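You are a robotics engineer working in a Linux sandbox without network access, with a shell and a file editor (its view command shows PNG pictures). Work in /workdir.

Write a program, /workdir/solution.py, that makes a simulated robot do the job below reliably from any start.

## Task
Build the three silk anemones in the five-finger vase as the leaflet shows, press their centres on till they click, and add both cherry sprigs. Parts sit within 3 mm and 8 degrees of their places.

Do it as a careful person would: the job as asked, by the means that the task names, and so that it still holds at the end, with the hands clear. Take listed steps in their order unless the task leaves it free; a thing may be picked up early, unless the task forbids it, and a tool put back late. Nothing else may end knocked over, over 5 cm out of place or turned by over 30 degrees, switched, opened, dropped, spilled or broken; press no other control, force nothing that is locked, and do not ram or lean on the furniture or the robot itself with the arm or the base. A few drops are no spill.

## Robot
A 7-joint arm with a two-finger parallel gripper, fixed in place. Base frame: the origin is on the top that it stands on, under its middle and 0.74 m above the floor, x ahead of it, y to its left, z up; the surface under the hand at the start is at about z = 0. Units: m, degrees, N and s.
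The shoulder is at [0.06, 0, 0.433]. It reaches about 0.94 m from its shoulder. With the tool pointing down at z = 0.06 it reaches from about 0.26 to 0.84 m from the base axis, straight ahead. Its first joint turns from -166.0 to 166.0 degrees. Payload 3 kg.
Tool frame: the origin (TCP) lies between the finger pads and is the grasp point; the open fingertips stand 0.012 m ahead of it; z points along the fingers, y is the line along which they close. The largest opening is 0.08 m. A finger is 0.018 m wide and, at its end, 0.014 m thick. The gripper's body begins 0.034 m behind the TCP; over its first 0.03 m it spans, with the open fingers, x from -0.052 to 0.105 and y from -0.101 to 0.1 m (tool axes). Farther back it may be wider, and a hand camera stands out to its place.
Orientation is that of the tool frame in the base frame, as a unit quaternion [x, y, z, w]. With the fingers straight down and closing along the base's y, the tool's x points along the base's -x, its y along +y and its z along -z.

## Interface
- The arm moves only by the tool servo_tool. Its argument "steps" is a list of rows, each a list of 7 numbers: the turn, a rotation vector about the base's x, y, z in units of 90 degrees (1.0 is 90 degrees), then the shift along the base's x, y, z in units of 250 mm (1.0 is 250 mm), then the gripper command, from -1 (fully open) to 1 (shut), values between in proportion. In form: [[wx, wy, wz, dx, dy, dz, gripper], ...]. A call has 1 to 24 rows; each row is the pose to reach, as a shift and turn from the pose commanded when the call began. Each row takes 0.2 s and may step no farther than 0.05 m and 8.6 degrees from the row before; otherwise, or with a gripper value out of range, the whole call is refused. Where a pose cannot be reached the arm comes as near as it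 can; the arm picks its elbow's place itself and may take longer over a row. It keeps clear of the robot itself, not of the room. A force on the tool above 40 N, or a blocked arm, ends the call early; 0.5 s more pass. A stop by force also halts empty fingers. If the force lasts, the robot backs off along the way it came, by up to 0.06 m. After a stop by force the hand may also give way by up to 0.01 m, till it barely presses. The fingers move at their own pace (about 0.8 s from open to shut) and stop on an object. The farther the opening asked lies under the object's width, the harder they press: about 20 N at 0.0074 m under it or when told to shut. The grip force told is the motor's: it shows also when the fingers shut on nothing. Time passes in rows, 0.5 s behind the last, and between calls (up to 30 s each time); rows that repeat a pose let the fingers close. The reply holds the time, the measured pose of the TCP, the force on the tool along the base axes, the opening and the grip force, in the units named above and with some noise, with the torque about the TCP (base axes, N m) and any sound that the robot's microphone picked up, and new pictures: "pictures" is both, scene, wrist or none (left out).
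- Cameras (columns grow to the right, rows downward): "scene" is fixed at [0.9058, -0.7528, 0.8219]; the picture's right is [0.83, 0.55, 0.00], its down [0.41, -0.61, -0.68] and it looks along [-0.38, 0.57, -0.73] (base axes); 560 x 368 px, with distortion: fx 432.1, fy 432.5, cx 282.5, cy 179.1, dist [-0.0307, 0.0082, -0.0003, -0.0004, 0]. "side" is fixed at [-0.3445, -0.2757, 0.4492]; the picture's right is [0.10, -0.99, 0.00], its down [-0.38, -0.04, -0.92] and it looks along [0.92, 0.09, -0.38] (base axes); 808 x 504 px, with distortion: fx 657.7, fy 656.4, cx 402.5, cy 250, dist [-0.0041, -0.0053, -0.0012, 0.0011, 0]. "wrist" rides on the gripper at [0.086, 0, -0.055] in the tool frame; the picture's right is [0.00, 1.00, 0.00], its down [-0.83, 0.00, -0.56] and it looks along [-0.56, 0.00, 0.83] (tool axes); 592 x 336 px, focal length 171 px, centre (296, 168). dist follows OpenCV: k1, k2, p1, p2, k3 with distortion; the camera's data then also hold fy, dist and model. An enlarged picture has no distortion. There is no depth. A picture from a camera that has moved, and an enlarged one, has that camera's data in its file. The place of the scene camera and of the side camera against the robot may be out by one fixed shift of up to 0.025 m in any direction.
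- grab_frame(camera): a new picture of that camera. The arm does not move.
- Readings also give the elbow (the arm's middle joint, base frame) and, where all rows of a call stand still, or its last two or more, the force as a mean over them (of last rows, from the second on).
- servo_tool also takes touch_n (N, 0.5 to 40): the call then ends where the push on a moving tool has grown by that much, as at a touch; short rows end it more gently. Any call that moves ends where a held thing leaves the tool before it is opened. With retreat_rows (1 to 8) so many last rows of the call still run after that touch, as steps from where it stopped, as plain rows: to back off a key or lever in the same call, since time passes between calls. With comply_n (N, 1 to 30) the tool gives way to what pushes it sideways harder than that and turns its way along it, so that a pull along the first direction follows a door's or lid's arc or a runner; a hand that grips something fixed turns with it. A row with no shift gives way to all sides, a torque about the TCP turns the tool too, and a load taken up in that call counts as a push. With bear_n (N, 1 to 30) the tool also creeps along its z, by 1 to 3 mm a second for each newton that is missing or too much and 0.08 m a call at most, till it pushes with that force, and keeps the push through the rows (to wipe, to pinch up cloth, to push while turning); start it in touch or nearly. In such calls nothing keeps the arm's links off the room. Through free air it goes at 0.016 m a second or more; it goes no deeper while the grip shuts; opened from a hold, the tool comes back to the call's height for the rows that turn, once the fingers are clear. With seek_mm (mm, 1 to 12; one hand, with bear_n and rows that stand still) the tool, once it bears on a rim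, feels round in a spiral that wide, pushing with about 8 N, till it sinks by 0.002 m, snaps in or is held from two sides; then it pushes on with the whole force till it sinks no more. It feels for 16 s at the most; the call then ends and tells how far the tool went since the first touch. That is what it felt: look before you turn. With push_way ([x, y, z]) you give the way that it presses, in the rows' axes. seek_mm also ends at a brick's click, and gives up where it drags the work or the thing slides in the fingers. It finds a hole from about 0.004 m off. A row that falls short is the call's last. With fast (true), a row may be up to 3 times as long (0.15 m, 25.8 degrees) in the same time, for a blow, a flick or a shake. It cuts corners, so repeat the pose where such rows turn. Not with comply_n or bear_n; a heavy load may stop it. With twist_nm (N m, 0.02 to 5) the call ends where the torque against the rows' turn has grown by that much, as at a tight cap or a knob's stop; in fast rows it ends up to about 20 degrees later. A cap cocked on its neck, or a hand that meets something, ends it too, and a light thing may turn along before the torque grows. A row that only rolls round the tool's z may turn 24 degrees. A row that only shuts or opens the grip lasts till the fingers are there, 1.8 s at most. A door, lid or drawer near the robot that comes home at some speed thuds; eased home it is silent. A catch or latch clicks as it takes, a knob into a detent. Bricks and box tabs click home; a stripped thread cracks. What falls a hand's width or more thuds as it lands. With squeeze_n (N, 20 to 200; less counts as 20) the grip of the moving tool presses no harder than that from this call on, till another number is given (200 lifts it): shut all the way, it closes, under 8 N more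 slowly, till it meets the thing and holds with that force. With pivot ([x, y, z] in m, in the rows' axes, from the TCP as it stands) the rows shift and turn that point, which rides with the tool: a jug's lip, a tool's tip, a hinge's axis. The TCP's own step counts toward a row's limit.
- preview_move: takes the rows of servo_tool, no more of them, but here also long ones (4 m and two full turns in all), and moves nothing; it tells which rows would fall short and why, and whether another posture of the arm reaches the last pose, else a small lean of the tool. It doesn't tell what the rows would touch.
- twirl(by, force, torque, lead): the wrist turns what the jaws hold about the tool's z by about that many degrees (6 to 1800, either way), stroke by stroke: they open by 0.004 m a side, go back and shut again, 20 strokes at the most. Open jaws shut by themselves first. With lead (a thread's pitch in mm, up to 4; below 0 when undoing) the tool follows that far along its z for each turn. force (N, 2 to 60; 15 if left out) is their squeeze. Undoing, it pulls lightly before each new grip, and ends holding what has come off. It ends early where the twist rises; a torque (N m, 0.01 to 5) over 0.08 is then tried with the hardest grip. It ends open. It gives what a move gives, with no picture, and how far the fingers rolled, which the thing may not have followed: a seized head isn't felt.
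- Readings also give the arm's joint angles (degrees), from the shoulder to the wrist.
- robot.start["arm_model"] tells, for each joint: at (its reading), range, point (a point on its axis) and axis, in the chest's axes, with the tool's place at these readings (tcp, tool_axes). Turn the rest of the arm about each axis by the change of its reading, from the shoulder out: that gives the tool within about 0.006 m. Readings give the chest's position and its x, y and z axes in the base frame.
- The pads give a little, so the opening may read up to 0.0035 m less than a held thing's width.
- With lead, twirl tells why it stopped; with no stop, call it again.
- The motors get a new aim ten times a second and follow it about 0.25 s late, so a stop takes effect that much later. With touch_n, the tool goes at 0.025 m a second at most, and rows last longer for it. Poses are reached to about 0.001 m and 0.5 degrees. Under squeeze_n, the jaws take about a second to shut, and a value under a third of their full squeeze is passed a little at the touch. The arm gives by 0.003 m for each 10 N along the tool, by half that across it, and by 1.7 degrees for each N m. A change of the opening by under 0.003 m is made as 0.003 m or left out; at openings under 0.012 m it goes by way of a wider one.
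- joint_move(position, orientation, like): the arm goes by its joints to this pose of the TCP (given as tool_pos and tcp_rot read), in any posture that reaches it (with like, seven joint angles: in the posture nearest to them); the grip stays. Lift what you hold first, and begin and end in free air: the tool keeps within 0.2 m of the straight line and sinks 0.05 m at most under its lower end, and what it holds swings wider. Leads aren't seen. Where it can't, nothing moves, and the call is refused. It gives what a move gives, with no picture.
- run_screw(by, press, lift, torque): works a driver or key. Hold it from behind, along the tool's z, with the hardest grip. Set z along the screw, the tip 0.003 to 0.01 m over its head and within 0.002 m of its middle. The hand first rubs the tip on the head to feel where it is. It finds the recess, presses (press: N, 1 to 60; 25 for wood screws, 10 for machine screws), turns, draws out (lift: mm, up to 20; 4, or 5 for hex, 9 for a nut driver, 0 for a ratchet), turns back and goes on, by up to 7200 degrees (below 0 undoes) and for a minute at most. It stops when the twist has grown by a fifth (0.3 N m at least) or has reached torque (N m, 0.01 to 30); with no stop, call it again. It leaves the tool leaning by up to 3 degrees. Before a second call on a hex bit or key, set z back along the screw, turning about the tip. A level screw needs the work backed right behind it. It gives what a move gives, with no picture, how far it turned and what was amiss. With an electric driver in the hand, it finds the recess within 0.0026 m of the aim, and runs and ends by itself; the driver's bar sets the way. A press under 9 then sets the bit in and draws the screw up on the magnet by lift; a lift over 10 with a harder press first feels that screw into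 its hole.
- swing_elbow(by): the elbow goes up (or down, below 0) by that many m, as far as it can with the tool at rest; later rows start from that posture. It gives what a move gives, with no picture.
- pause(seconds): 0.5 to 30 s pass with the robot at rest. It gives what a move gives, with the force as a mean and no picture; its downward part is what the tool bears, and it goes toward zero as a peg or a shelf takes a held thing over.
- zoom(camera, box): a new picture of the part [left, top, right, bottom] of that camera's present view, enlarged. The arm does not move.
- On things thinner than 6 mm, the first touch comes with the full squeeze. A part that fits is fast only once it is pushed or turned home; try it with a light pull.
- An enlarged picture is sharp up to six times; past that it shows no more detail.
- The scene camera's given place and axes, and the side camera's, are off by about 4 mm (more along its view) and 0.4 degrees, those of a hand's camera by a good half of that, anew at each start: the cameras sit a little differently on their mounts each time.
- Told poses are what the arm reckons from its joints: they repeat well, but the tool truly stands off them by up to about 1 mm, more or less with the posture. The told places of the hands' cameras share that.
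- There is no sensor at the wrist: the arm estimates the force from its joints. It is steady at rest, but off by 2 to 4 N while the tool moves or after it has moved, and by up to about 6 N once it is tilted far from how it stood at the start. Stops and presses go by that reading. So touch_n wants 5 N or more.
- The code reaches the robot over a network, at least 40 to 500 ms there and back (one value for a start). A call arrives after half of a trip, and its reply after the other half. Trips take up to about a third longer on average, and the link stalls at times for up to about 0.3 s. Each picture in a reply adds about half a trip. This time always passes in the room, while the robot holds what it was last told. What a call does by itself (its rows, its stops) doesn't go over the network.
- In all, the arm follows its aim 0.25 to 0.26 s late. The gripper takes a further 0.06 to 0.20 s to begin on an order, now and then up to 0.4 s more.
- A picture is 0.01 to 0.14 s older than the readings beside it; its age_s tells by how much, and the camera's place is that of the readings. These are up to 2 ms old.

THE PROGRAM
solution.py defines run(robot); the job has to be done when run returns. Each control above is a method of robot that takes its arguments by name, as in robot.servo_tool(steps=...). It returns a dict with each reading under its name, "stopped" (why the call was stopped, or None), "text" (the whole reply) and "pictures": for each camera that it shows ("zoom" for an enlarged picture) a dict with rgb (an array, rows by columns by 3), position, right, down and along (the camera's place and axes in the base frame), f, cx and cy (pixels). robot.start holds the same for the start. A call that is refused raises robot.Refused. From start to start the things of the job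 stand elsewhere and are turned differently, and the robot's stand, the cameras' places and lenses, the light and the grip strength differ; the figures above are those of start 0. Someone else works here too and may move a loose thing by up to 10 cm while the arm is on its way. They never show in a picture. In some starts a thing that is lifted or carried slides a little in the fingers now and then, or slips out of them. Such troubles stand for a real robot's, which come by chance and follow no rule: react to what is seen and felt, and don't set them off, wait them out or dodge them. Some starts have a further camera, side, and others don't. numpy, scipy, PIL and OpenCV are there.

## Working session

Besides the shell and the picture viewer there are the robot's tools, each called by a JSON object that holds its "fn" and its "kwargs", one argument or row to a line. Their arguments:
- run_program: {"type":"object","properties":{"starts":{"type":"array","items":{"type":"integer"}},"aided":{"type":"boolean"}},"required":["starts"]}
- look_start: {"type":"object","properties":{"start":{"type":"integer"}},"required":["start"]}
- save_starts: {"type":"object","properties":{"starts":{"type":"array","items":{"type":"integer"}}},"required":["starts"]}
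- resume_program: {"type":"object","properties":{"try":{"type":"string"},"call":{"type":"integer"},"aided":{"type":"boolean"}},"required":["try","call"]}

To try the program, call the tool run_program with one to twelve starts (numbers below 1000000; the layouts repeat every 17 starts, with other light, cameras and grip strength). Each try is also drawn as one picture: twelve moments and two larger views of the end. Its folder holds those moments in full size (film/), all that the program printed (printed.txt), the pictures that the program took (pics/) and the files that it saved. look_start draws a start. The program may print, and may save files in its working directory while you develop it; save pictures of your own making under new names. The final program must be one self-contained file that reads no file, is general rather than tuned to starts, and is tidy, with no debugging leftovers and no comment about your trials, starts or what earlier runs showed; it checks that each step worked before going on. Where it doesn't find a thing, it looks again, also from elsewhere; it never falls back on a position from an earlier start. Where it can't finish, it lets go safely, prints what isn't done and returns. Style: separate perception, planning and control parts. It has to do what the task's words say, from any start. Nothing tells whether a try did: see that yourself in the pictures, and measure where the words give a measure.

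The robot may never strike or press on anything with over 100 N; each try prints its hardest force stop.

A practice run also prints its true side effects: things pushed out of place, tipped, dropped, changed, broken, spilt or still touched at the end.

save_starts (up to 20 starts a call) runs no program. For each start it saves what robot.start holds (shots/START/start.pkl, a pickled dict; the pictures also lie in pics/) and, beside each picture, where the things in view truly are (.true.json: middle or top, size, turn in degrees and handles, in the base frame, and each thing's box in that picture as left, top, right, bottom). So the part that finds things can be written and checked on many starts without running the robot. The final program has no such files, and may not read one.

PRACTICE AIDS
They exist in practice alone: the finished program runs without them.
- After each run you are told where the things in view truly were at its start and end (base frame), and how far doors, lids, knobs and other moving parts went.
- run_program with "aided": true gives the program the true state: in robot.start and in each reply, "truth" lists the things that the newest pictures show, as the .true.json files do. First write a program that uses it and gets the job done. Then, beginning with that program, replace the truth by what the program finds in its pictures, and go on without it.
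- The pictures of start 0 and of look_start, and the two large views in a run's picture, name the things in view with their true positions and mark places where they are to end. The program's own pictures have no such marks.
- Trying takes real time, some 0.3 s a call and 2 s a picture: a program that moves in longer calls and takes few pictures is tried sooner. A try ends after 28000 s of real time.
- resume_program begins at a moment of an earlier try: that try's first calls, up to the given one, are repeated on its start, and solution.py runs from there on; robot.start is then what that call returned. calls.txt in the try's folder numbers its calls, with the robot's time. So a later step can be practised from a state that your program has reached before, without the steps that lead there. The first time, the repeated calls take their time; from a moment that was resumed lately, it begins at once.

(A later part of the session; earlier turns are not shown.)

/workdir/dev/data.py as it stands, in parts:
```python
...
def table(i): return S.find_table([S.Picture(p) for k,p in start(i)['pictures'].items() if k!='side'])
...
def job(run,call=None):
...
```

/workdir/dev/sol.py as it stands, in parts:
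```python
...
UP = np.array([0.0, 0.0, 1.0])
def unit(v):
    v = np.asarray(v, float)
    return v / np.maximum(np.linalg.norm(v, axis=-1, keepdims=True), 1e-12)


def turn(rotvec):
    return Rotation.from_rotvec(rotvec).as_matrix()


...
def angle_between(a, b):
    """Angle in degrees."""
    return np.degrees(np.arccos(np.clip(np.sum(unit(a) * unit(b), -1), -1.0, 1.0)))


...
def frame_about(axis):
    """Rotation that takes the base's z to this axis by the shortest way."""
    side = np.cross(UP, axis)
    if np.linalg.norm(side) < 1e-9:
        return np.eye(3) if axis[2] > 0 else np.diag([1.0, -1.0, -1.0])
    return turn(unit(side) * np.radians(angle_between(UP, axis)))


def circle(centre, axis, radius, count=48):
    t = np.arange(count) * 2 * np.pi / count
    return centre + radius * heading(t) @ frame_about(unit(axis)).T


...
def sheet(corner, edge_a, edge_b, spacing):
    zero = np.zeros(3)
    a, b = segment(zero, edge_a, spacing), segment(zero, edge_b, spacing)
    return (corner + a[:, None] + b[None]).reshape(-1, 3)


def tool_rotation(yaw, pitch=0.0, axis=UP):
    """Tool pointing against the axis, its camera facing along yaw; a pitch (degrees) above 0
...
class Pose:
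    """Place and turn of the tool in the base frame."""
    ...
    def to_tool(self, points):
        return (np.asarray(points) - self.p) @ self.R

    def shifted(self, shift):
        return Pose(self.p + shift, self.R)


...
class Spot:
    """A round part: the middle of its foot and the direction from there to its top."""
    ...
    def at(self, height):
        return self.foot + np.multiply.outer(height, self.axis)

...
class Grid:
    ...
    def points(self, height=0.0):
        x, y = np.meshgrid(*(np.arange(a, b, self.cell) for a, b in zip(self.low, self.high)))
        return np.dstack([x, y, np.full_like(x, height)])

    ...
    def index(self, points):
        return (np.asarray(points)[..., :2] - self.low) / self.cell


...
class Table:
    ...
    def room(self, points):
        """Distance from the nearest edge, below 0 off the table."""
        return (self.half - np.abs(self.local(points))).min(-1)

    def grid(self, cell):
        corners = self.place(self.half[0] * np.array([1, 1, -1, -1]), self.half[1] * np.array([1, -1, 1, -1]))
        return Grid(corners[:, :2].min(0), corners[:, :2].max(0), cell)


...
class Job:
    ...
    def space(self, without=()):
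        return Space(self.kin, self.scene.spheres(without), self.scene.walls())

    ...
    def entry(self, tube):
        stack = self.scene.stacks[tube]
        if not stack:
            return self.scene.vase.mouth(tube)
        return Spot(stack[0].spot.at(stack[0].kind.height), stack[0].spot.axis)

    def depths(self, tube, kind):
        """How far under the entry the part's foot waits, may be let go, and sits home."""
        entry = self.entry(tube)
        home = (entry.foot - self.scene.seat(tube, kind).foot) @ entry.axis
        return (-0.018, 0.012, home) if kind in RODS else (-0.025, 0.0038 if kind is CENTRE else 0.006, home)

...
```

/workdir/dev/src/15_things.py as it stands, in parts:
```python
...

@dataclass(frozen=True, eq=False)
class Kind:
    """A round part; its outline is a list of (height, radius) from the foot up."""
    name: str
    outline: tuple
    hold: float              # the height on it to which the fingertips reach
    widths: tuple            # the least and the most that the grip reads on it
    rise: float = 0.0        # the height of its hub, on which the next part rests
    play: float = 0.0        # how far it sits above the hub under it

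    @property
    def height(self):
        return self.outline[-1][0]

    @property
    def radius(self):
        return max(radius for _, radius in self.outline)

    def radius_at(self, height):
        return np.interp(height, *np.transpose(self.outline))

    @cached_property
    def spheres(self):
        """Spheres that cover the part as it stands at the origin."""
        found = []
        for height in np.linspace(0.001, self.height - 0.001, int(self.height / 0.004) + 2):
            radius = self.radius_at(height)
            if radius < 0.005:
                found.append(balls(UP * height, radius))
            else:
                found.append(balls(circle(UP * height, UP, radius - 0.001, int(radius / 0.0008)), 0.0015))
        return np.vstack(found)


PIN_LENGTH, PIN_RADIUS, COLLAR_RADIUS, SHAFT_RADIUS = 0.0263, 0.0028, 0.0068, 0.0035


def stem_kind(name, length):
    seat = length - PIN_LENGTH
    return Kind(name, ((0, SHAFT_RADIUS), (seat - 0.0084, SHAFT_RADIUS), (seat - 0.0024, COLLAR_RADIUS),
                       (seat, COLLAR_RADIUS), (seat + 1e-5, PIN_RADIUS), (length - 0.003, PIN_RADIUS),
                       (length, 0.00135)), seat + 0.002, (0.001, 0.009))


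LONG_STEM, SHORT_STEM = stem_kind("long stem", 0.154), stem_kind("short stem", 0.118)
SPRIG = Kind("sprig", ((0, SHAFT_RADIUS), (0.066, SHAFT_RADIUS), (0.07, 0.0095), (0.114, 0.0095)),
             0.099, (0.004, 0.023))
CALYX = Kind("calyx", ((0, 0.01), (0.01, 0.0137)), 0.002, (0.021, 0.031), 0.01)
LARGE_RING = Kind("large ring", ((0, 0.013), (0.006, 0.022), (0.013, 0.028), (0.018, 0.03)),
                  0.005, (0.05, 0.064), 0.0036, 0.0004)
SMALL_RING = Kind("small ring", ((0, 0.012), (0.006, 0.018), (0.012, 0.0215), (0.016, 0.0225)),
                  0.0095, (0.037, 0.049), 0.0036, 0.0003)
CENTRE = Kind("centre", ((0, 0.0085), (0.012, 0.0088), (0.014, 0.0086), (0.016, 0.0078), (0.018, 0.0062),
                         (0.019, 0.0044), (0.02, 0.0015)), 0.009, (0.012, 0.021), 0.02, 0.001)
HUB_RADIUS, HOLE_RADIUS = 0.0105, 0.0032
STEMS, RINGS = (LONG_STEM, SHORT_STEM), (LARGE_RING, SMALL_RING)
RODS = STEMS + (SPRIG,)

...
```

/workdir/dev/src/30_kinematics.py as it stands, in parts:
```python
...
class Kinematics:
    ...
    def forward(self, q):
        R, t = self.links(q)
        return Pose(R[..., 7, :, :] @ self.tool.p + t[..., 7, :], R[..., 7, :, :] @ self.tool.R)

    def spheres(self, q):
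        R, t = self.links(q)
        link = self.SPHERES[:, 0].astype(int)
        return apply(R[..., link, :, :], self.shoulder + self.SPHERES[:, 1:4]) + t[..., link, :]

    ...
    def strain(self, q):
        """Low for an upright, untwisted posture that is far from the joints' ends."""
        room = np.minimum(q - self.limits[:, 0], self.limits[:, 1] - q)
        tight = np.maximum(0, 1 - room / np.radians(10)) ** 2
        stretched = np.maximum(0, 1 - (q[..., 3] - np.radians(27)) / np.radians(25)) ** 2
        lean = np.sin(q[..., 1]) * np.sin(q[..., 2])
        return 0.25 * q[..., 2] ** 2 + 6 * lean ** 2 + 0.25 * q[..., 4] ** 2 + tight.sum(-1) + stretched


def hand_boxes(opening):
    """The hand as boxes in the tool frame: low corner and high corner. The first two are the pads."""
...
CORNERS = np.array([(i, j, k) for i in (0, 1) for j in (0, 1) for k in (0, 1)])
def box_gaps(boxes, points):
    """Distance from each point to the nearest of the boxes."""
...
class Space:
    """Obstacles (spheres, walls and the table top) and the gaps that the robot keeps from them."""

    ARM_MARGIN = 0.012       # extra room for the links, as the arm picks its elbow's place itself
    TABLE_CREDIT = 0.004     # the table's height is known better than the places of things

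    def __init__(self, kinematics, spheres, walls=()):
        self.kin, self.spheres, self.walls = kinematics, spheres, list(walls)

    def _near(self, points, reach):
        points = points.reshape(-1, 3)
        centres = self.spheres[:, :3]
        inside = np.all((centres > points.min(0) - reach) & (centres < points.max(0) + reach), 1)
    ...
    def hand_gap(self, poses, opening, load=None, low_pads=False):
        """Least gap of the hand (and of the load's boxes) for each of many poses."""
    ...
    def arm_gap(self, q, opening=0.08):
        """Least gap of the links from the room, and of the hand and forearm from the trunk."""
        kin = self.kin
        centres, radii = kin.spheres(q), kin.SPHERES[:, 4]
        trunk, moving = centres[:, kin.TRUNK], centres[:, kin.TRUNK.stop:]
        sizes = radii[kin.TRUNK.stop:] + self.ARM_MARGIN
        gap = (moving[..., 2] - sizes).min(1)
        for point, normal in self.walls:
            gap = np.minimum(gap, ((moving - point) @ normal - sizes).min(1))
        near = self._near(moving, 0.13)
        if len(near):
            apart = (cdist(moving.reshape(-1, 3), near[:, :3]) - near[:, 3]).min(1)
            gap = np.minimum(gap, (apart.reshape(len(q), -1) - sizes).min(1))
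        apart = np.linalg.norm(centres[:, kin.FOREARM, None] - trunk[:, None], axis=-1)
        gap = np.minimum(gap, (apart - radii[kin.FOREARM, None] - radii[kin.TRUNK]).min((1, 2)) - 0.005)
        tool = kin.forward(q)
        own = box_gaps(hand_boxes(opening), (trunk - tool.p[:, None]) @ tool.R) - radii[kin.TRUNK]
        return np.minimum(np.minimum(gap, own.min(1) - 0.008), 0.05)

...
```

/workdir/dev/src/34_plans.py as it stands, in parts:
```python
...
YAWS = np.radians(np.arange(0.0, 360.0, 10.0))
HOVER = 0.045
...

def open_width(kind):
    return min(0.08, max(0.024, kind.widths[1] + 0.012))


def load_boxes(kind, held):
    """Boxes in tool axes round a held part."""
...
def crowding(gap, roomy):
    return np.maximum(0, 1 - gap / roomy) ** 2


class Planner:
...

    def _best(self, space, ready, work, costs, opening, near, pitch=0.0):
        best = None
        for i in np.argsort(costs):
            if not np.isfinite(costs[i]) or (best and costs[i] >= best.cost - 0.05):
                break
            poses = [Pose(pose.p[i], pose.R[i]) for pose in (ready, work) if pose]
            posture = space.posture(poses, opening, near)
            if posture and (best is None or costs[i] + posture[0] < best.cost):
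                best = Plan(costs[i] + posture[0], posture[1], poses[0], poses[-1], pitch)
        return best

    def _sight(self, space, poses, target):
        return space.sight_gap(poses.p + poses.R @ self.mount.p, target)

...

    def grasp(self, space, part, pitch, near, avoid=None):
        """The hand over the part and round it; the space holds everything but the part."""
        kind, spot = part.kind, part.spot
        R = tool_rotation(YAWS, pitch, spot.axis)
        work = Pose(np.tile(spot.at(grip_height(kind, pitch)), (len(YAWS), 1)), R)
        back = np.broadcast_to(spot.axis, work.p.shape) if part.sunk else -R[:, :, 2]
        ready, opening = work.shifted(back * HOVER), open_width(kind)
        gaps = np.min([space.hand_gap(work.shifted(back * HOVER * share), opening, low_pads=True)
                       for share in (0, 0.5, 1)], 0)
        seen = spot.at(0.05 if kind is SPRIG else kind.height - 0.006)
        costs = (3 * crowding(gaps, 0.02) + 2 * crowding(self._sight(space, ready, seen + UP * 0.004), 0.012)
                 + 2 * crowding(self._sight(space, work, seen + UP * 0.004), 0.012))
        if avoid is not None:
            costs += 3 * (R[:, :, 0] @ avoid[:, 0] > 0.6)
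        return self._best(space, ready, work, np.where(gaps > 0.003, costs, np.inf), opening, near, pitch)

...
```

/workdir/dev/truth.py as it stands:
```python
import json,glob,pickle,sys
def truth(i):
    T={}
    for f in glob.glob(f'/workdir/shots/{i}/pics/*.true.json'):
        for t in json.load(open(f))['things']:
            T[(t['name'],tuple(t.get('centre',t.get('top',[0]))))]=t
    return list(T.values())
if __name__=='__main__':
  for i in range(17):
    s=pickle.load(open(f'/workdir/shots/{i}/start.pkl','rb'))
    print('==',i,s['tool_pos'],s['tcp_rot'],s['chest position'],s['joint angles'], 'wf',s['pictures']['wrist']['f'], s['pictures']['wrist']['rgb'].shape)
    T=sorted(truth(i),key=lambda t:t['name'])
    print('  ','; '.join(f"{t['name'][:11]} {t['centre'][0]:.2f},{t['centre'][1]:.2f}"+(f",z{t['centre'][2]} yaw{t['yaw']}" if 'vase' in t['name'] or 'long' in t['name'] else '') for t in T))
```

```bash
cd /workdir; python3 - <<'E'
s=open('dev/src/34_plans.py').read()
a=s.index("@dataclass\nclass Plan"); b=s.index("def open_width")
s=s[:a]+'''@dataclass
class Plan:
    """A pose in free air with its posture, and the pose that the hand goes on to from there."""
    cost: float
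    q: np.ndarray
    ready: Pose
    work: Pose


@dataclass
class Grasp:
    """Where a part will lie in tool axes, and the tool's rotations that take it so."""
    held: Spot
    turns: np.ndarray


def pose_holding(held, target, near):
    """The tool's pose that puts a spot given in tool axes on the target, turned least from near."""
    axis = near @ held.axis
    R = turn(unit(np.cross(axis, target.axis)) * np.radians(angle_between(axis, target.axis))) @ near
    return Pose(target.foot - R @ held.foot, R)


def up_in_tool(pitch):
    return UP @ tool_rotation(0.0, pitch)


def pitch_of(held):
    """The tool's pitch at which the held part stands upright."""
    return np.degrees(np.arctan2(-held.axis[0], -held.axis[2]))


def pad_point(pitch, height):
    """The middle of the pads' stretch that lies this high over their lowest corner, in tool axes."""
    pad = sheet(np.array([-0.009, 0, -0.009]), [0.018, 0, 0], [0, 0, 0.021], 0.0005)
    above = pad @ up_in_tool(pitch)
    return pad[np.abs(above - above.min() - height) < 0.0004].mean(0)


def grasps_of(part):
    """The ways to take a part that stands upright, lies on its side or is upside down."""
    kind, spot = part.kind, part.spot
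    if spot.axis[2] > 0.5:
        return [Grasp(Spot(-up_in_tool(pitch) * (kind.hold + 0.012 * np.cos(np.radians(pitch))
                                                 + 0.009 * abs(np.sin(np.radians(pitch)))), up_in_tool(pitch)),
                      tool_rotation(YAWS, pitch, spot.axis)) for pitch in (0, -10, 10, -20, 20, -30, -40, -48)]
    if spot.axis[2] < -0.5:
        ways = [(pitch, tool_rotation(YAWS, pitch, -spot.axis)) for pitch in (-45, -35, 0)]
    else:
        yaw = np.arctan2(spot.axis[1], spot.axis[0])
        ways = [(pitch, tool_rotation([yaw + side], pitch)) for pitch in (-45, -30, -15, 0, 20) for side in (0, np.pi)]
    height = np.clip(spot.at(kind.waist)[2] - 0.001, 0.002, 0.009)
    return [Grasp(Spot(pad_point(pitch, height) - spot.axis @ turns[0] * kind.waist, spot.axis @ turns[0]), turns)
            for pitch, turns in ways]


def release_pitch(kind, held):
    """The tool's pitch for leaving a part on the table: a rod lying, the rest so that they end upright."""
    pitch = pitch_of(held)
    if kind in RODS:
        return np.clip(pitch - np.copysign(90, pitch), -45, 25)
    return 45 if pitch > 55 else np.clip(pitch, -45, 25)


'''+s[b:]
s=s.replace("def _best(self, space, ready, work, costs, opening, near, pitch=0.0):","def _best(self, space, ready, work, costs, opening, near):").replace("poses[0], poses[-1], pitch)","poses[0], poses[-1])")
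a=s.index("    def grasp(self")
s=s[:a]+'''    def grasp(self, space, part, grasp, near):
        """The hand over the part and round it; the space holds everything but the part."""
        kind, spot, R = part.kind, part.spot, grasp.turns
        work = Pose(spot.foot - R @ grasp.held.foot, R)
        back = np.broadcast_to(spot.axis, work.p.shape) if part.sunk else unit(UP - R[:, :, 2])
        ready, opening = work.shifted(back * HOVER), open_width(kind)
        gaps = np.min([space.hand_gap(work.shifted(back * HOVER * share), opening, low_pads=True)
                       for share in (0, 0.5, 1)], 0)
        seen = spot.at(0.05 if kind is SPRIG else kind.height - 0.006) + UP * 0.004
        costs = 3 * crowding(gaps, 0.02) + sum(2 * crowding(self._sight(space, poses, seen), 0.012)
                                               for poses in (ready, work))
        return self._best(space, ready, work, np.where(gaps > 0.003, costs, np.inf), opening, near)

    def _waiting(self, kind, held):
        """Where the entry lies in tool axes while the part waits, so that the camera looks down on it
        past the part."""
        eye = self.mount.p - held.foot
        height = eye @ held.axis
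        out = np.linalg.norm(eye - height * held.axis)
        wait = max(0.018 if kind in RODS else 0.025, 0.75 * out - height)
        aside = 0.0
        for above, radius in ((0, 0.008),) if kind in RODS else kind.outline:
            share = (above + wait) / (height + wait)
            if share < 0.8:
                aside = max(aside, (radius + 0.007 - out * share) / (1 - share))
        return held.foot - held.axis * wait + unit(eye - height * held.axis) * aside, wait

    def placing(self, space, kind, held, entry, depths, near, avoid=None, squeeze=0.0):
        """The held part near an entry (a pin's tip or a tube's mouth), and as deep as it may go.

        Depths are those of its foot under the entry: the least at which it may be let go, and where
        it sits home. The fingers may come closer to things than they should by squeeze.
        """
        R = frame_about(entry.axis) @ turn(YAWS[:, None] * UP) @ frame_about(held.axis).T
        level, (waiting, wait) = Pose(entry.foot - R @ held.foot, R), self._waiting(kind, held)
        ready, width, load = Pose(entry.foot - R @ waiting, R), open_width(kind), load_boxes(kind, held)
        gaps = np.min([space.hand_gap(poses, width, load) for poses in (ready, level.shifted(entry.axis * wait))]
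                      + [space.hand_gap(level.shifted(-entry.axis * deep), width) + squeeze
                         for deep in (-wait / 2, depths[0])], 0)
        depth, goes = np.full(len(YAWS), depths[0]), gaps > 0.001
        for deeper in np.linspace(*depths, 5)[1:]:
            goes &= space.hand_gap(level.shifted(-entry.axis * deeper), width) > 0.005
            depth[goes] = deeper
        costs = (3 * crowding(gaps, 0.015) + (depths[1] - depth) * 20
                 + 3 * crowding(self._sight(space, ready, entry.at(0.004)), 0.008))
        if avoid is not None:
            costs += 3 * (R[:, :, 0] @ avoid[:, 0] > 0.6)
        work = level.shifted(-entry.axis * depth[:, None])
        return self._best(space, ready, work, np.where(gaps > 0.001, costs, np.inf), width, near)

    def pressing(self, space, top, near):
        """The shut fingertips over a top, and on it."""
        for pitch in (0, -10, 10, -20, -30):
            R = tool_rotation(YAWS, pitch, top.axis)
            work = Pose(top.at(-0.009) + R[:, :, 2] * -0.021, R)
            ready = work.shifted(top.axis * 0.04)
            gaps = np.minimum(space.hand_gap(ready, 0.0), space.hand_gap(work, 0.0))
            costs = 3 * crowding(gaps, 0.015) + 3 * crowding(self._sight(space, ready, top.at(0.004)), 0.008)
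            plan = self._best(space, ready, work, np.where(gaps > 0.002, costs, np.inf), 0.0, near)
            if plan:
                return plan
        return None

    def setting_down(self, space, table, kind, held, near):
        """The held part over a free place well inside the table, and as low there as the hand goes."""
        pitch, here = release_pitch(kind, held), self.kin.forward(near).p
        up, load = up_in_tool(pitch), load_boxes(kind, held)
        lowest = min((circle(held.at(height), held.axis, radius) @ up).min() for height, radius in kind.outline)
        height = max(-lowest, *(0.004 - (hand_boxes(0.0)[:, CORNERS, np.arange(3)] @ up).min(1) - [0.003] * 2 - [0] * 0
                                if False else 0.002 - (hand_boxes(0.0)[:, CORNERS, np.arange(3)] @ up).min(1)))
        places = table.grid(0.03).points().reshape(-1, 3)
        reach = np.linalg.norm((places - self.kin.shoulder)[:, :2], axis=1)
        free = (cdist(places, space.spheres[:, :3]) - space.spheres[:, 3]).min(1)
        costs = (4 * crowding(free, 0.13) + 6 * crowding(table.room(places), 0.22) + ((reach - 0.52) / 0.2) ** 2
                 + np.linalg.norm(places - here, axis=1))
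        R = tool_rotation(YAWS, pitch)
        for place in places[np.argsort(costs)[:12]]:
            work = Pose(np.tile(place + UP * height, (len(YAWS), 1)), R)
            gaps = space.hand_gap(work.shifted(UP * 0.015), open_width(kind), load)
            plan = self._best(space, work.shifted(UP * HOVER), work,
                              np.where(gaps > 0.012, crowding(gaps, 0.02), np.inf), open_width(kind), near)
            if plan:
                return plan
        return None
'''
s=s.replace('''        height = max(-lowest, *(0.004 - (hand_boxes(0.0)[:, CORNERS, np.arange(3)] @ up).min(1) - [0.003] * 2 - [0] * 0
                                if False else 0.002 - (hand_boxes(0.0)[:, CORNERS, np.arange(3)] @ up).min(1)))
''','''        height = max(0.001 - lowest, 0.002 - (hand_boxes(0.0)[:, CORNERS, np.arange(3)] @ up).min())
''')
open('dev/src/34_plans.py','w').write(s)

s=open('dev/src/15_things.py').read()
a=s.index("    hold: float "); b=s.index("    @property\n    def height")
s=s[:a]+'''    hold: float              # the height on it to which the fingertips reach when it stands
    waist: float             # the height at which it is taken when it has fallen over
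    widths: tuple            # the least and the most that the grip reads on it
    pitches: tuple           # the tool's pitches against its axis at which it can be seen and placed
    rise: float = 0.0        # the height of its hub, on which the next part rests
    play: float = 0.0        # how far it sits above the hub under it

'''+s[b:]
a=s.index("def stem_kind"); b=s.index("HUB_RADIUS,")
s=s[:a]+'''def stem_kind(name, length):
    seat = length - PIN_LENGTH
    outline = ((0, SHAFT_RADIUS), (seat - 0.0084, SHAFT_RADIUS), (seat - 0.0024, COLLAR_RADIUS), (seat, COLLAR_RADIUS),
               (seat + 1e-5, PIN_RADIUS), (length - 0.003, PIN_RADIUS), (length, 0.00135))
    return Kind(name, outline, hold=seat + 0.002, waist=length - 0.05, widths=(0.001, 0.012), pitches=(-95, 95))


LONG_STEM, SHORT_STEM = stem_kind("long stem", 0.154), stem_kind("short stem", 0.118)
SPRIG = Kind("sprig", ((0, SHAFT_RADIUS), (0.066, SHAFT_RADIUS), (0.07, 0.0095), (0.114, 0.0095)),
             hold=0.099, waist=0.092, widths=(0.004, 0.023), pitches=(-95, 95))
CALYX = Kind("calyx", ((0, 0.01), (0.01, 0.0137)),
             hold=0.002, waist=0.008, widths=(0.018, 0.031), pitches=(-60, 25), rise=0.01)
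LARGE_RING = Kind("large ring", ((0, 0.013), (0.006, 0.022), (0.013, 0.028), (0.018, 0.03)),
                  hold=0.005, waist=0.015, widths=(0.045, 0.064), pitches=(-60, 14), rise=0.0036, play=0.0004)
SMALL_RING = Kind("small ring", ((0, 0.012), (0.006, 0.018), (0.012, 0.0215), (0.016, 0.0225)),
                  hold=0.0095, waist=0.013, widths=(0.033, 0.049), pitches=(-60, 12), rise=0.0036, play=0.0003)
CENTRE = Kind("centre", ((0, 0.0085), (0.012, 0.0088), (0.014, 0.0086), (0.016, 0.0078), (0.018, 0.0062),
                         (0.019, 0.0044), (0.02, 0.0015)),
              hold=0.009, waist=0.01, widths=(0.011, 0.021), pitches=(-60, 30), rise=0.02, play=0.001)
'''+s[b:]
open('dev/src/15_things.py','w').write(s)

s=open('dev/src/30_kinematics.py').read()
s=s.replace("0.25 * q[..., 4] ** 2 + tight","0.6 * q[..., 4] ** 2 + tight")
s=s.replace("radii[kin.TRUNK]).min((1, 2)) - 0.005)","radii[kin.TRUNK]).min((1, 2)) - self.OWN_MARGIN)").replace("own.min(1) - 0.008)","own.min(1) - self.OWN_MARGIN)")
s=s.replace("    TABLE_CREDIT","    OWN_MARGIN = 0.02        # the arm stops by itself when it comes this near its own trunk\n    TABLE_CREDIT",1)
open('dev/src/30_kinematics.py','w').write(s)
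E
cd dev; cat > a.py <<'E'
from data import *
np.set_printoptions(precision=3,suppress=True,linewidth=200)
j=job('015_start5',60); kin=j.kin; q=j.arm.q[None]
c=kin.spheres(q)[0]; r=kin.SPHERES[:,4]
d=np.linalg.norm(c[16:,None]-c[:11],axis=-1)-r[16:,None]-r[:11]; print(d.min(),np.unravel_index(d.argmin(),d.shape))
t=kin.forward(q[0]); 
for i,b in enumerate(S.hand_boxes(0.024)): 
    g=S.box_gaps(b[None],t.to_tool(c[:11]))-r[:11]; print(i,g.min().round(3),g.argmin(),end='; ')
print(j.space().hand_gap(kin.forward(q),0.024))
E
python3 a.py
```

```text
0.015799743560514085 (np.int64(2), np.int64(6))
0 0.113 0; 1 0.11 0; 2 0.112 0; 3 0.109 0; 4 0.112 0; 5 0.109 0; 6 0.101 0; 7 0.097 2; 8 0.072 0; 9 0.197 0; 10 0.149 2; 11 0.079 4; 12 0.126 4; [0.026]
```

```bash
cd /workdir && wc -l dev/src/*.py && cat dev/src/00_head.py dev/src/10_geometry.py dev/src/15_things.py
```

```text
    12 dev/src/00_head.py
    94 dev/src/10_geometry.py
   165 dev/src/15_things.py
   177 dev/src/20_pictures.py
   181 dev/src/22_survey.py
   225 dev/src/24_fit.py
   155 dev/src/26_parts.py
   381 dev/src/30_kinematics.py
   224 dev/src/34_plans.py
   116 dev/src/40_control.py
   372 dev/src/50_task.py
  2102 total
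"""Builds three silk anemones and two cherry sprigs in a five-finger vase."""
from dataclasses import dataclass, field, replace
from functools import cached_property

import cv2
import numpy as np
from numpy.lib.stride_tricks import sliding_window_view
from scipy import ndimage
from scipy.optimize import least_squares, minimize
from scipy.sparse.csgraph import dijkstra
from scipy.spatial.distance import cdist
from scipy.spatial.transform import Rotation

# ======================================================================================
# Geometry
# ======================================================================================

UP = np.array([0.0, 0.0, 1.0])


def unit(v):
    v = np.asarray(v, float)
    return v / np.maximum(np.linalg.norm(v, axis=-1, keepdims=True), 1e-12)


def turn(rotvec):
    return Rotation.from_rotvec(rotvec).as_matrix()


def rotvec_of(matrix):
    return Rotation.from_matrix(matrix).as_rotvec()


def angle_between(a, b):
    """Angle in degrees."""
    return np.degrees(np.arccos(np.clip(np.sum(unit(a) * unit(b), -1), -1.0, 1.0)))


def heading(yaw):
    return np.stack([np.cos(yaw), np.sin(yaw), np.zeros_like(yaw)], -1)


def frame_about(axis):
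    """Rotation that takes the base's z to this axis by the shortest way."""
    side = np.cross(UP, axis)
    if np.linalg.norm(side) < 1e-9:
        return np.eye(3) if axis[2] > 0 else np.diag([1.0, -1.0, -1.0])
    return turn(unit(side) * np.radians(angle_between(UP, axis)))


def circle(centre, axis, radius, count=48):
    t = np.arange(count) * 2 * np.pi / count
    return centre + radius * heading(t) @ frame_about(unit(axis)).T


def segment(a, b, spacing):
    count = max(2, int(np.ceil(np.linalg.norm(np.subtract(b, a)) / spacing)) + 1)
    return np.linspace(a, b, count)


def sheet(corner, edge_a, edge_b, spacing):
    zero = np.zeros(3)
    a, b = segment(zero, edge_a, spacing), segment(zero, edge_b, spacing)
    return (corner + a[:, None] + b[None]).reshape(-1, 3)


def tool_rotation(yaw, pitch=0.0, axis=UP):
    """Tool pointing against the axis, its camera facing along yaw; a pitch (degrees) above 0
    swings the fingers the way the camera faces."""
    yaw, pitch = np.broadcast_arrays(np.asarray(yaw, float), np.radians(pitch))
    spin = turn(yaw.reshape(-1, 1) * UP)
    lean = turn(pitch.reshape(-1, 1) * np.array([0.0, -1.0, 0.0]))
    result = frame_about(axis) @ spin @ np.diag([-1.0, 1.0, -1.0]) @ lean
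    return result.reshape(yaw.shape + (3, 3))


@dataclass
class Pose:
    """Place and turn of the tool in the base frame."""
    p: np.ndarray
    R: np.ndarray

    def to_base(self, points):
        return self.p + np.asarray(points) @ self.R.T

    def to_tool(self, points):
        return (np.asarray(points) - self.p) @ self.R

    def shifted(self, shift):
        return Pose(self.p + shift, self.R)


@dataclass
class Spot:
    """A round part: the middle of its foot and the direction from there to its top."""
    foot: np.ndarray
    axis: np.ndarray

    def at(self, height):
        return self.foot + np.multiply.outer(height, self.axis)

    def in_tool(self, pose):
        return Spot(pose.to_tool(self.foot), self.axis @ pose.R)

    def in_base(self, pose):
        return Spot(pose.to_base(self.foot), pose.R @ self.axis)

# ======================================================================================
# The things of the job: their shapes, and what is known of where they are
# ======================================================================================

def balls(points, radius):
    points = np.reshape(points, (-1, 3))
    return np.column_stack([points, np.broadcast_to(radius, len(points))])


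@dataclass(frozen=True, eq=False)
class Kind:
    """A round part; its outline is a list of (height, radius) from the foot up."""
    name: str
    outline: tuple
    hold: float              # the height on it to which the fingertips reach when it stands
    waist: float             # the height at which it is taken when it has fallen over
    widths: tuple            # the least and the most that the grip reads on it
    pitches: tuple           # the tool's pitches against its axis at which it can be seen and placed
    rise: float = 0.0        # the height of its hub, on which the next part rests
    play: float = 0.0        # how far it sits above the hub under it

    @property
    def height(self):
        return self.outline[-1][0]

    @property
    def radius(self):
        return max(radius for _, radius in self.outline)

    def radius_at(self, height):
        return np.interp(height, *np.transpose(self.outline))

    @cached_property
    def spheres(self):
        """Spheres that cover the part as it stands at the origin."""
        found = []
        for height in np.linspace(0.001, self.height - 0.001, int(self.height / 0.004) + 2):
            radius = self.radius_at(height)
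            if radius < 0.005:
                found.append(balls(UP * height, radius))
            else:
                found.append(balls(circle(UP * height, UP, radius - 0.001, int(radius / 0.0008)), 0.0015))
        return np.vstack(found)


PIN_LENGTH, PIN_RADIUS, COLLAR_RADIUS, SHAFT_RADIUS = 0.0263, 0.0028, 0.0068, 0.0035


def stem_kind(name, length):
    seat = length - PIN_LENGTH
    outline = ((0, SHAFT_RADIUS), (seat - 0.0084, SHAFT_RADIUS), (seat - 0.0024, COLLAR_RADIUS), (seat, COLLAR_RADIUS),
               (seat + 1e-5, PIN_RADIUS), (length - 0.003, PIN_RADIUS), (length, 0.00135))
    return Kind(name, outline, hold=seat + 0.002, waist=length - 0.05, widths=(0.001, 0.012), pitches=(-95, 95))


LONG_STEM, SHORT_STEM = stem_kind("long stem", 0.154), stem_kind("short stem", 0.118)
SPRIG = Kind("sprig", ((0, SHAFT_RADIUS), (0.066, SHAFT_RADIUS), (0.07, 0.0095), (0.114, 0.0095)),
             hold=0.099, waist=0.092, widths=(0.004, 0.023), pitches=(-95, 95))
CALYX = Kind("calyx", ((0, 0.01), (0.01, 0.0137)),
             hold=0.002, waist=0.008, widths=(0.018, 0.031), pitches=(-60, 25), rise=0.01)
LARGE_RING = Kind("large ring", ((0, 0.013), (0.006, 0.022), (0.013, 0.028), (0.018, 0.03)),
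                  hold=0.005, waist=0.015, widths=(0.045, 0.064), pitches=(-60, 14), rise=0.0036, play=0.0004)
SMALL_RING = Kind("small ring", ((0, 0.012), (0.006, 0.018), (0.012, 0.0215), (0.016, 0.0225)),
                  hold=0.0095, waist=0.013, widths=(0.033, 0.049), pitches=(-60, 12), rise=0.0036, play=0.0003)
CENTRE = Kind("centre", ((0, 0.0085), (0.012, 0.0088), (0.014, 0.0086), (0.016, 0.0078), (0.018, 0.0062),
                         (0.019, 0.0044), (0.02, 0.0015)),
              hold=0.009, waist=0.01, widths=(0.011, 0.021), pitches=(-60, 30), rise=0.02, play=0.001)
HUB_RADIUS, HOLE_RADIUS = 0.0105, 0.0032
STEMS, RINGS = (LONG_STEM, SHORT_STEM), (LARGE_RING, SMALL_RING)
RODS = STEMS + (SPRIG,)


@dataclass(eq=False)
class Part:
    kind: Kind
    colour: str
    spot: Spot
    sunk: float = 0.0        # how much of its foot is hidden in the rack or the vase

    def __str__(self):
        return f"{self.colour} {self.kind.name}" if self.kind in RINGS else self.kind.name

    @property
    def middle(self):
        return self.spot.at(self.kind.height / 2)

    def spheres(self):
        local = self.kind.spheres
        return balls(self.spot.foot + local[:, :3] @ frame_about(self.spot.axis).T, local[:, 3])


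@dataclass
class Fixture:
    """Something that stands on the table: its middle there and the heading of its long side."""
    middle: np.ndarray
    yaw: float

    @property
    def along(self):
        return heading(self.yaw)

    @property
    def across(self):
        return heading(self.yaw + np.pi / 2)

    def place(self, local):
        return self.middle + np.asarray(local) @ np.stack([self.along, self.across, UP])

    def local(self, points):
        return (points - self.middle) @ np.stack([self.along, self.across, UP], 1)

    def spheres(self):
        local = self.shape()
        return balls(self.place(local[:, :3]), local[:, 3])


class Vase(Fixture):
    SIZE = (0.22, 0.076)
    MOUTHS = np.array([(-0.0839, 0, 0.07605), (-0.0418, 0, 0.0769), (0, 0, 0.0772),
                       (0.0418, 0, 0.0769), (0.0839, 0, 0.07605)])
    LEANS = np.radians([-15.2, -7.5, 0.0, 7.5, 15.2])
    RIM_RADIUS, FUNNEL_RADIUS, BORE_RADIUS, FUNNEL_DEPTH = 0.0115, 0.0066, 0.00407, 0.0026
    DEPTH = 0.0283

    def mouth(self, tube):
        lean = self.LEANS[tube]
        return Spot(self.place(self.MOUTHS[tube]), self.along * np.sin(lean) + UP * np.cos(lean))

    @classmethod
    def shape(cls):
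        found = [balls(segment([-0.06, 0, 0.02], [0.06, 0, 0.02], 0.012), 0.039),
                 balls([(-0.082, 0, 0.024), (0.082, 0, 0.024)], 0.031)]
        for tube in range(5):
            mouth = cls(np.zeros(3), 0.0).mouth(tube)
            found += [balls(mouth.at(np.array([-0.012, -0.02, -0.028])), 0.0125),
                      balls(circle(mouth.at(-0.002), mouth.axis, 0.01, 12), 0.0025)]
        return np.vstack(found)


class Rack(Fixture):
    SIZE, HEIGHT, FLOOR = (0.222, 0.044), 0.024, 0.006
    HOLES = np.arange(-2, 3) * 0.044

    def hole(self, index):
        return Spot(self.place([self.HOLES[index], 0, self.FLOOR]), UP)

    @classmethod
    def shape(cls):
        length, width = np.subtract(cls.SIZE, 0.008)
        top = sheet(np.array([-length / 2, -width / 2, cls.HEIGHT - 0.004]), [length, 0, 0], [0, width, 0], 0.009)
        return np.vstack([balls(top, 0.006), balls(segment([-0.09, 0, 0.003], [0.09, 0, 0.003], 0.012), 0.023)])


class Leaflet(Fixture):
    """Its middle is that of the front edge; it leans back towards across."""
    WIDTH, DEPTH, TOP = 0.422, 0.19, np.array([0.0, 0.151, 0.265])

    @classmethod
    def shape(cls):
        left, width = np.array([0.008 - cls.WIDTH / 2, 0.01, -0.005]), [cls.WIDTH - 0.016, 0, 0]
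        back = left + [0, cls.DEPTH - 0.02, 0]
        return np.vstack([balls(sheet(left, width, cls.TOP, 0.02), 0.016),
                          balls(sheet(back, width, left + cls.TOP - back, 0.03), 0.02),
                          balls(sheet(left, width, back - left, 0.025), 0.016)])
```

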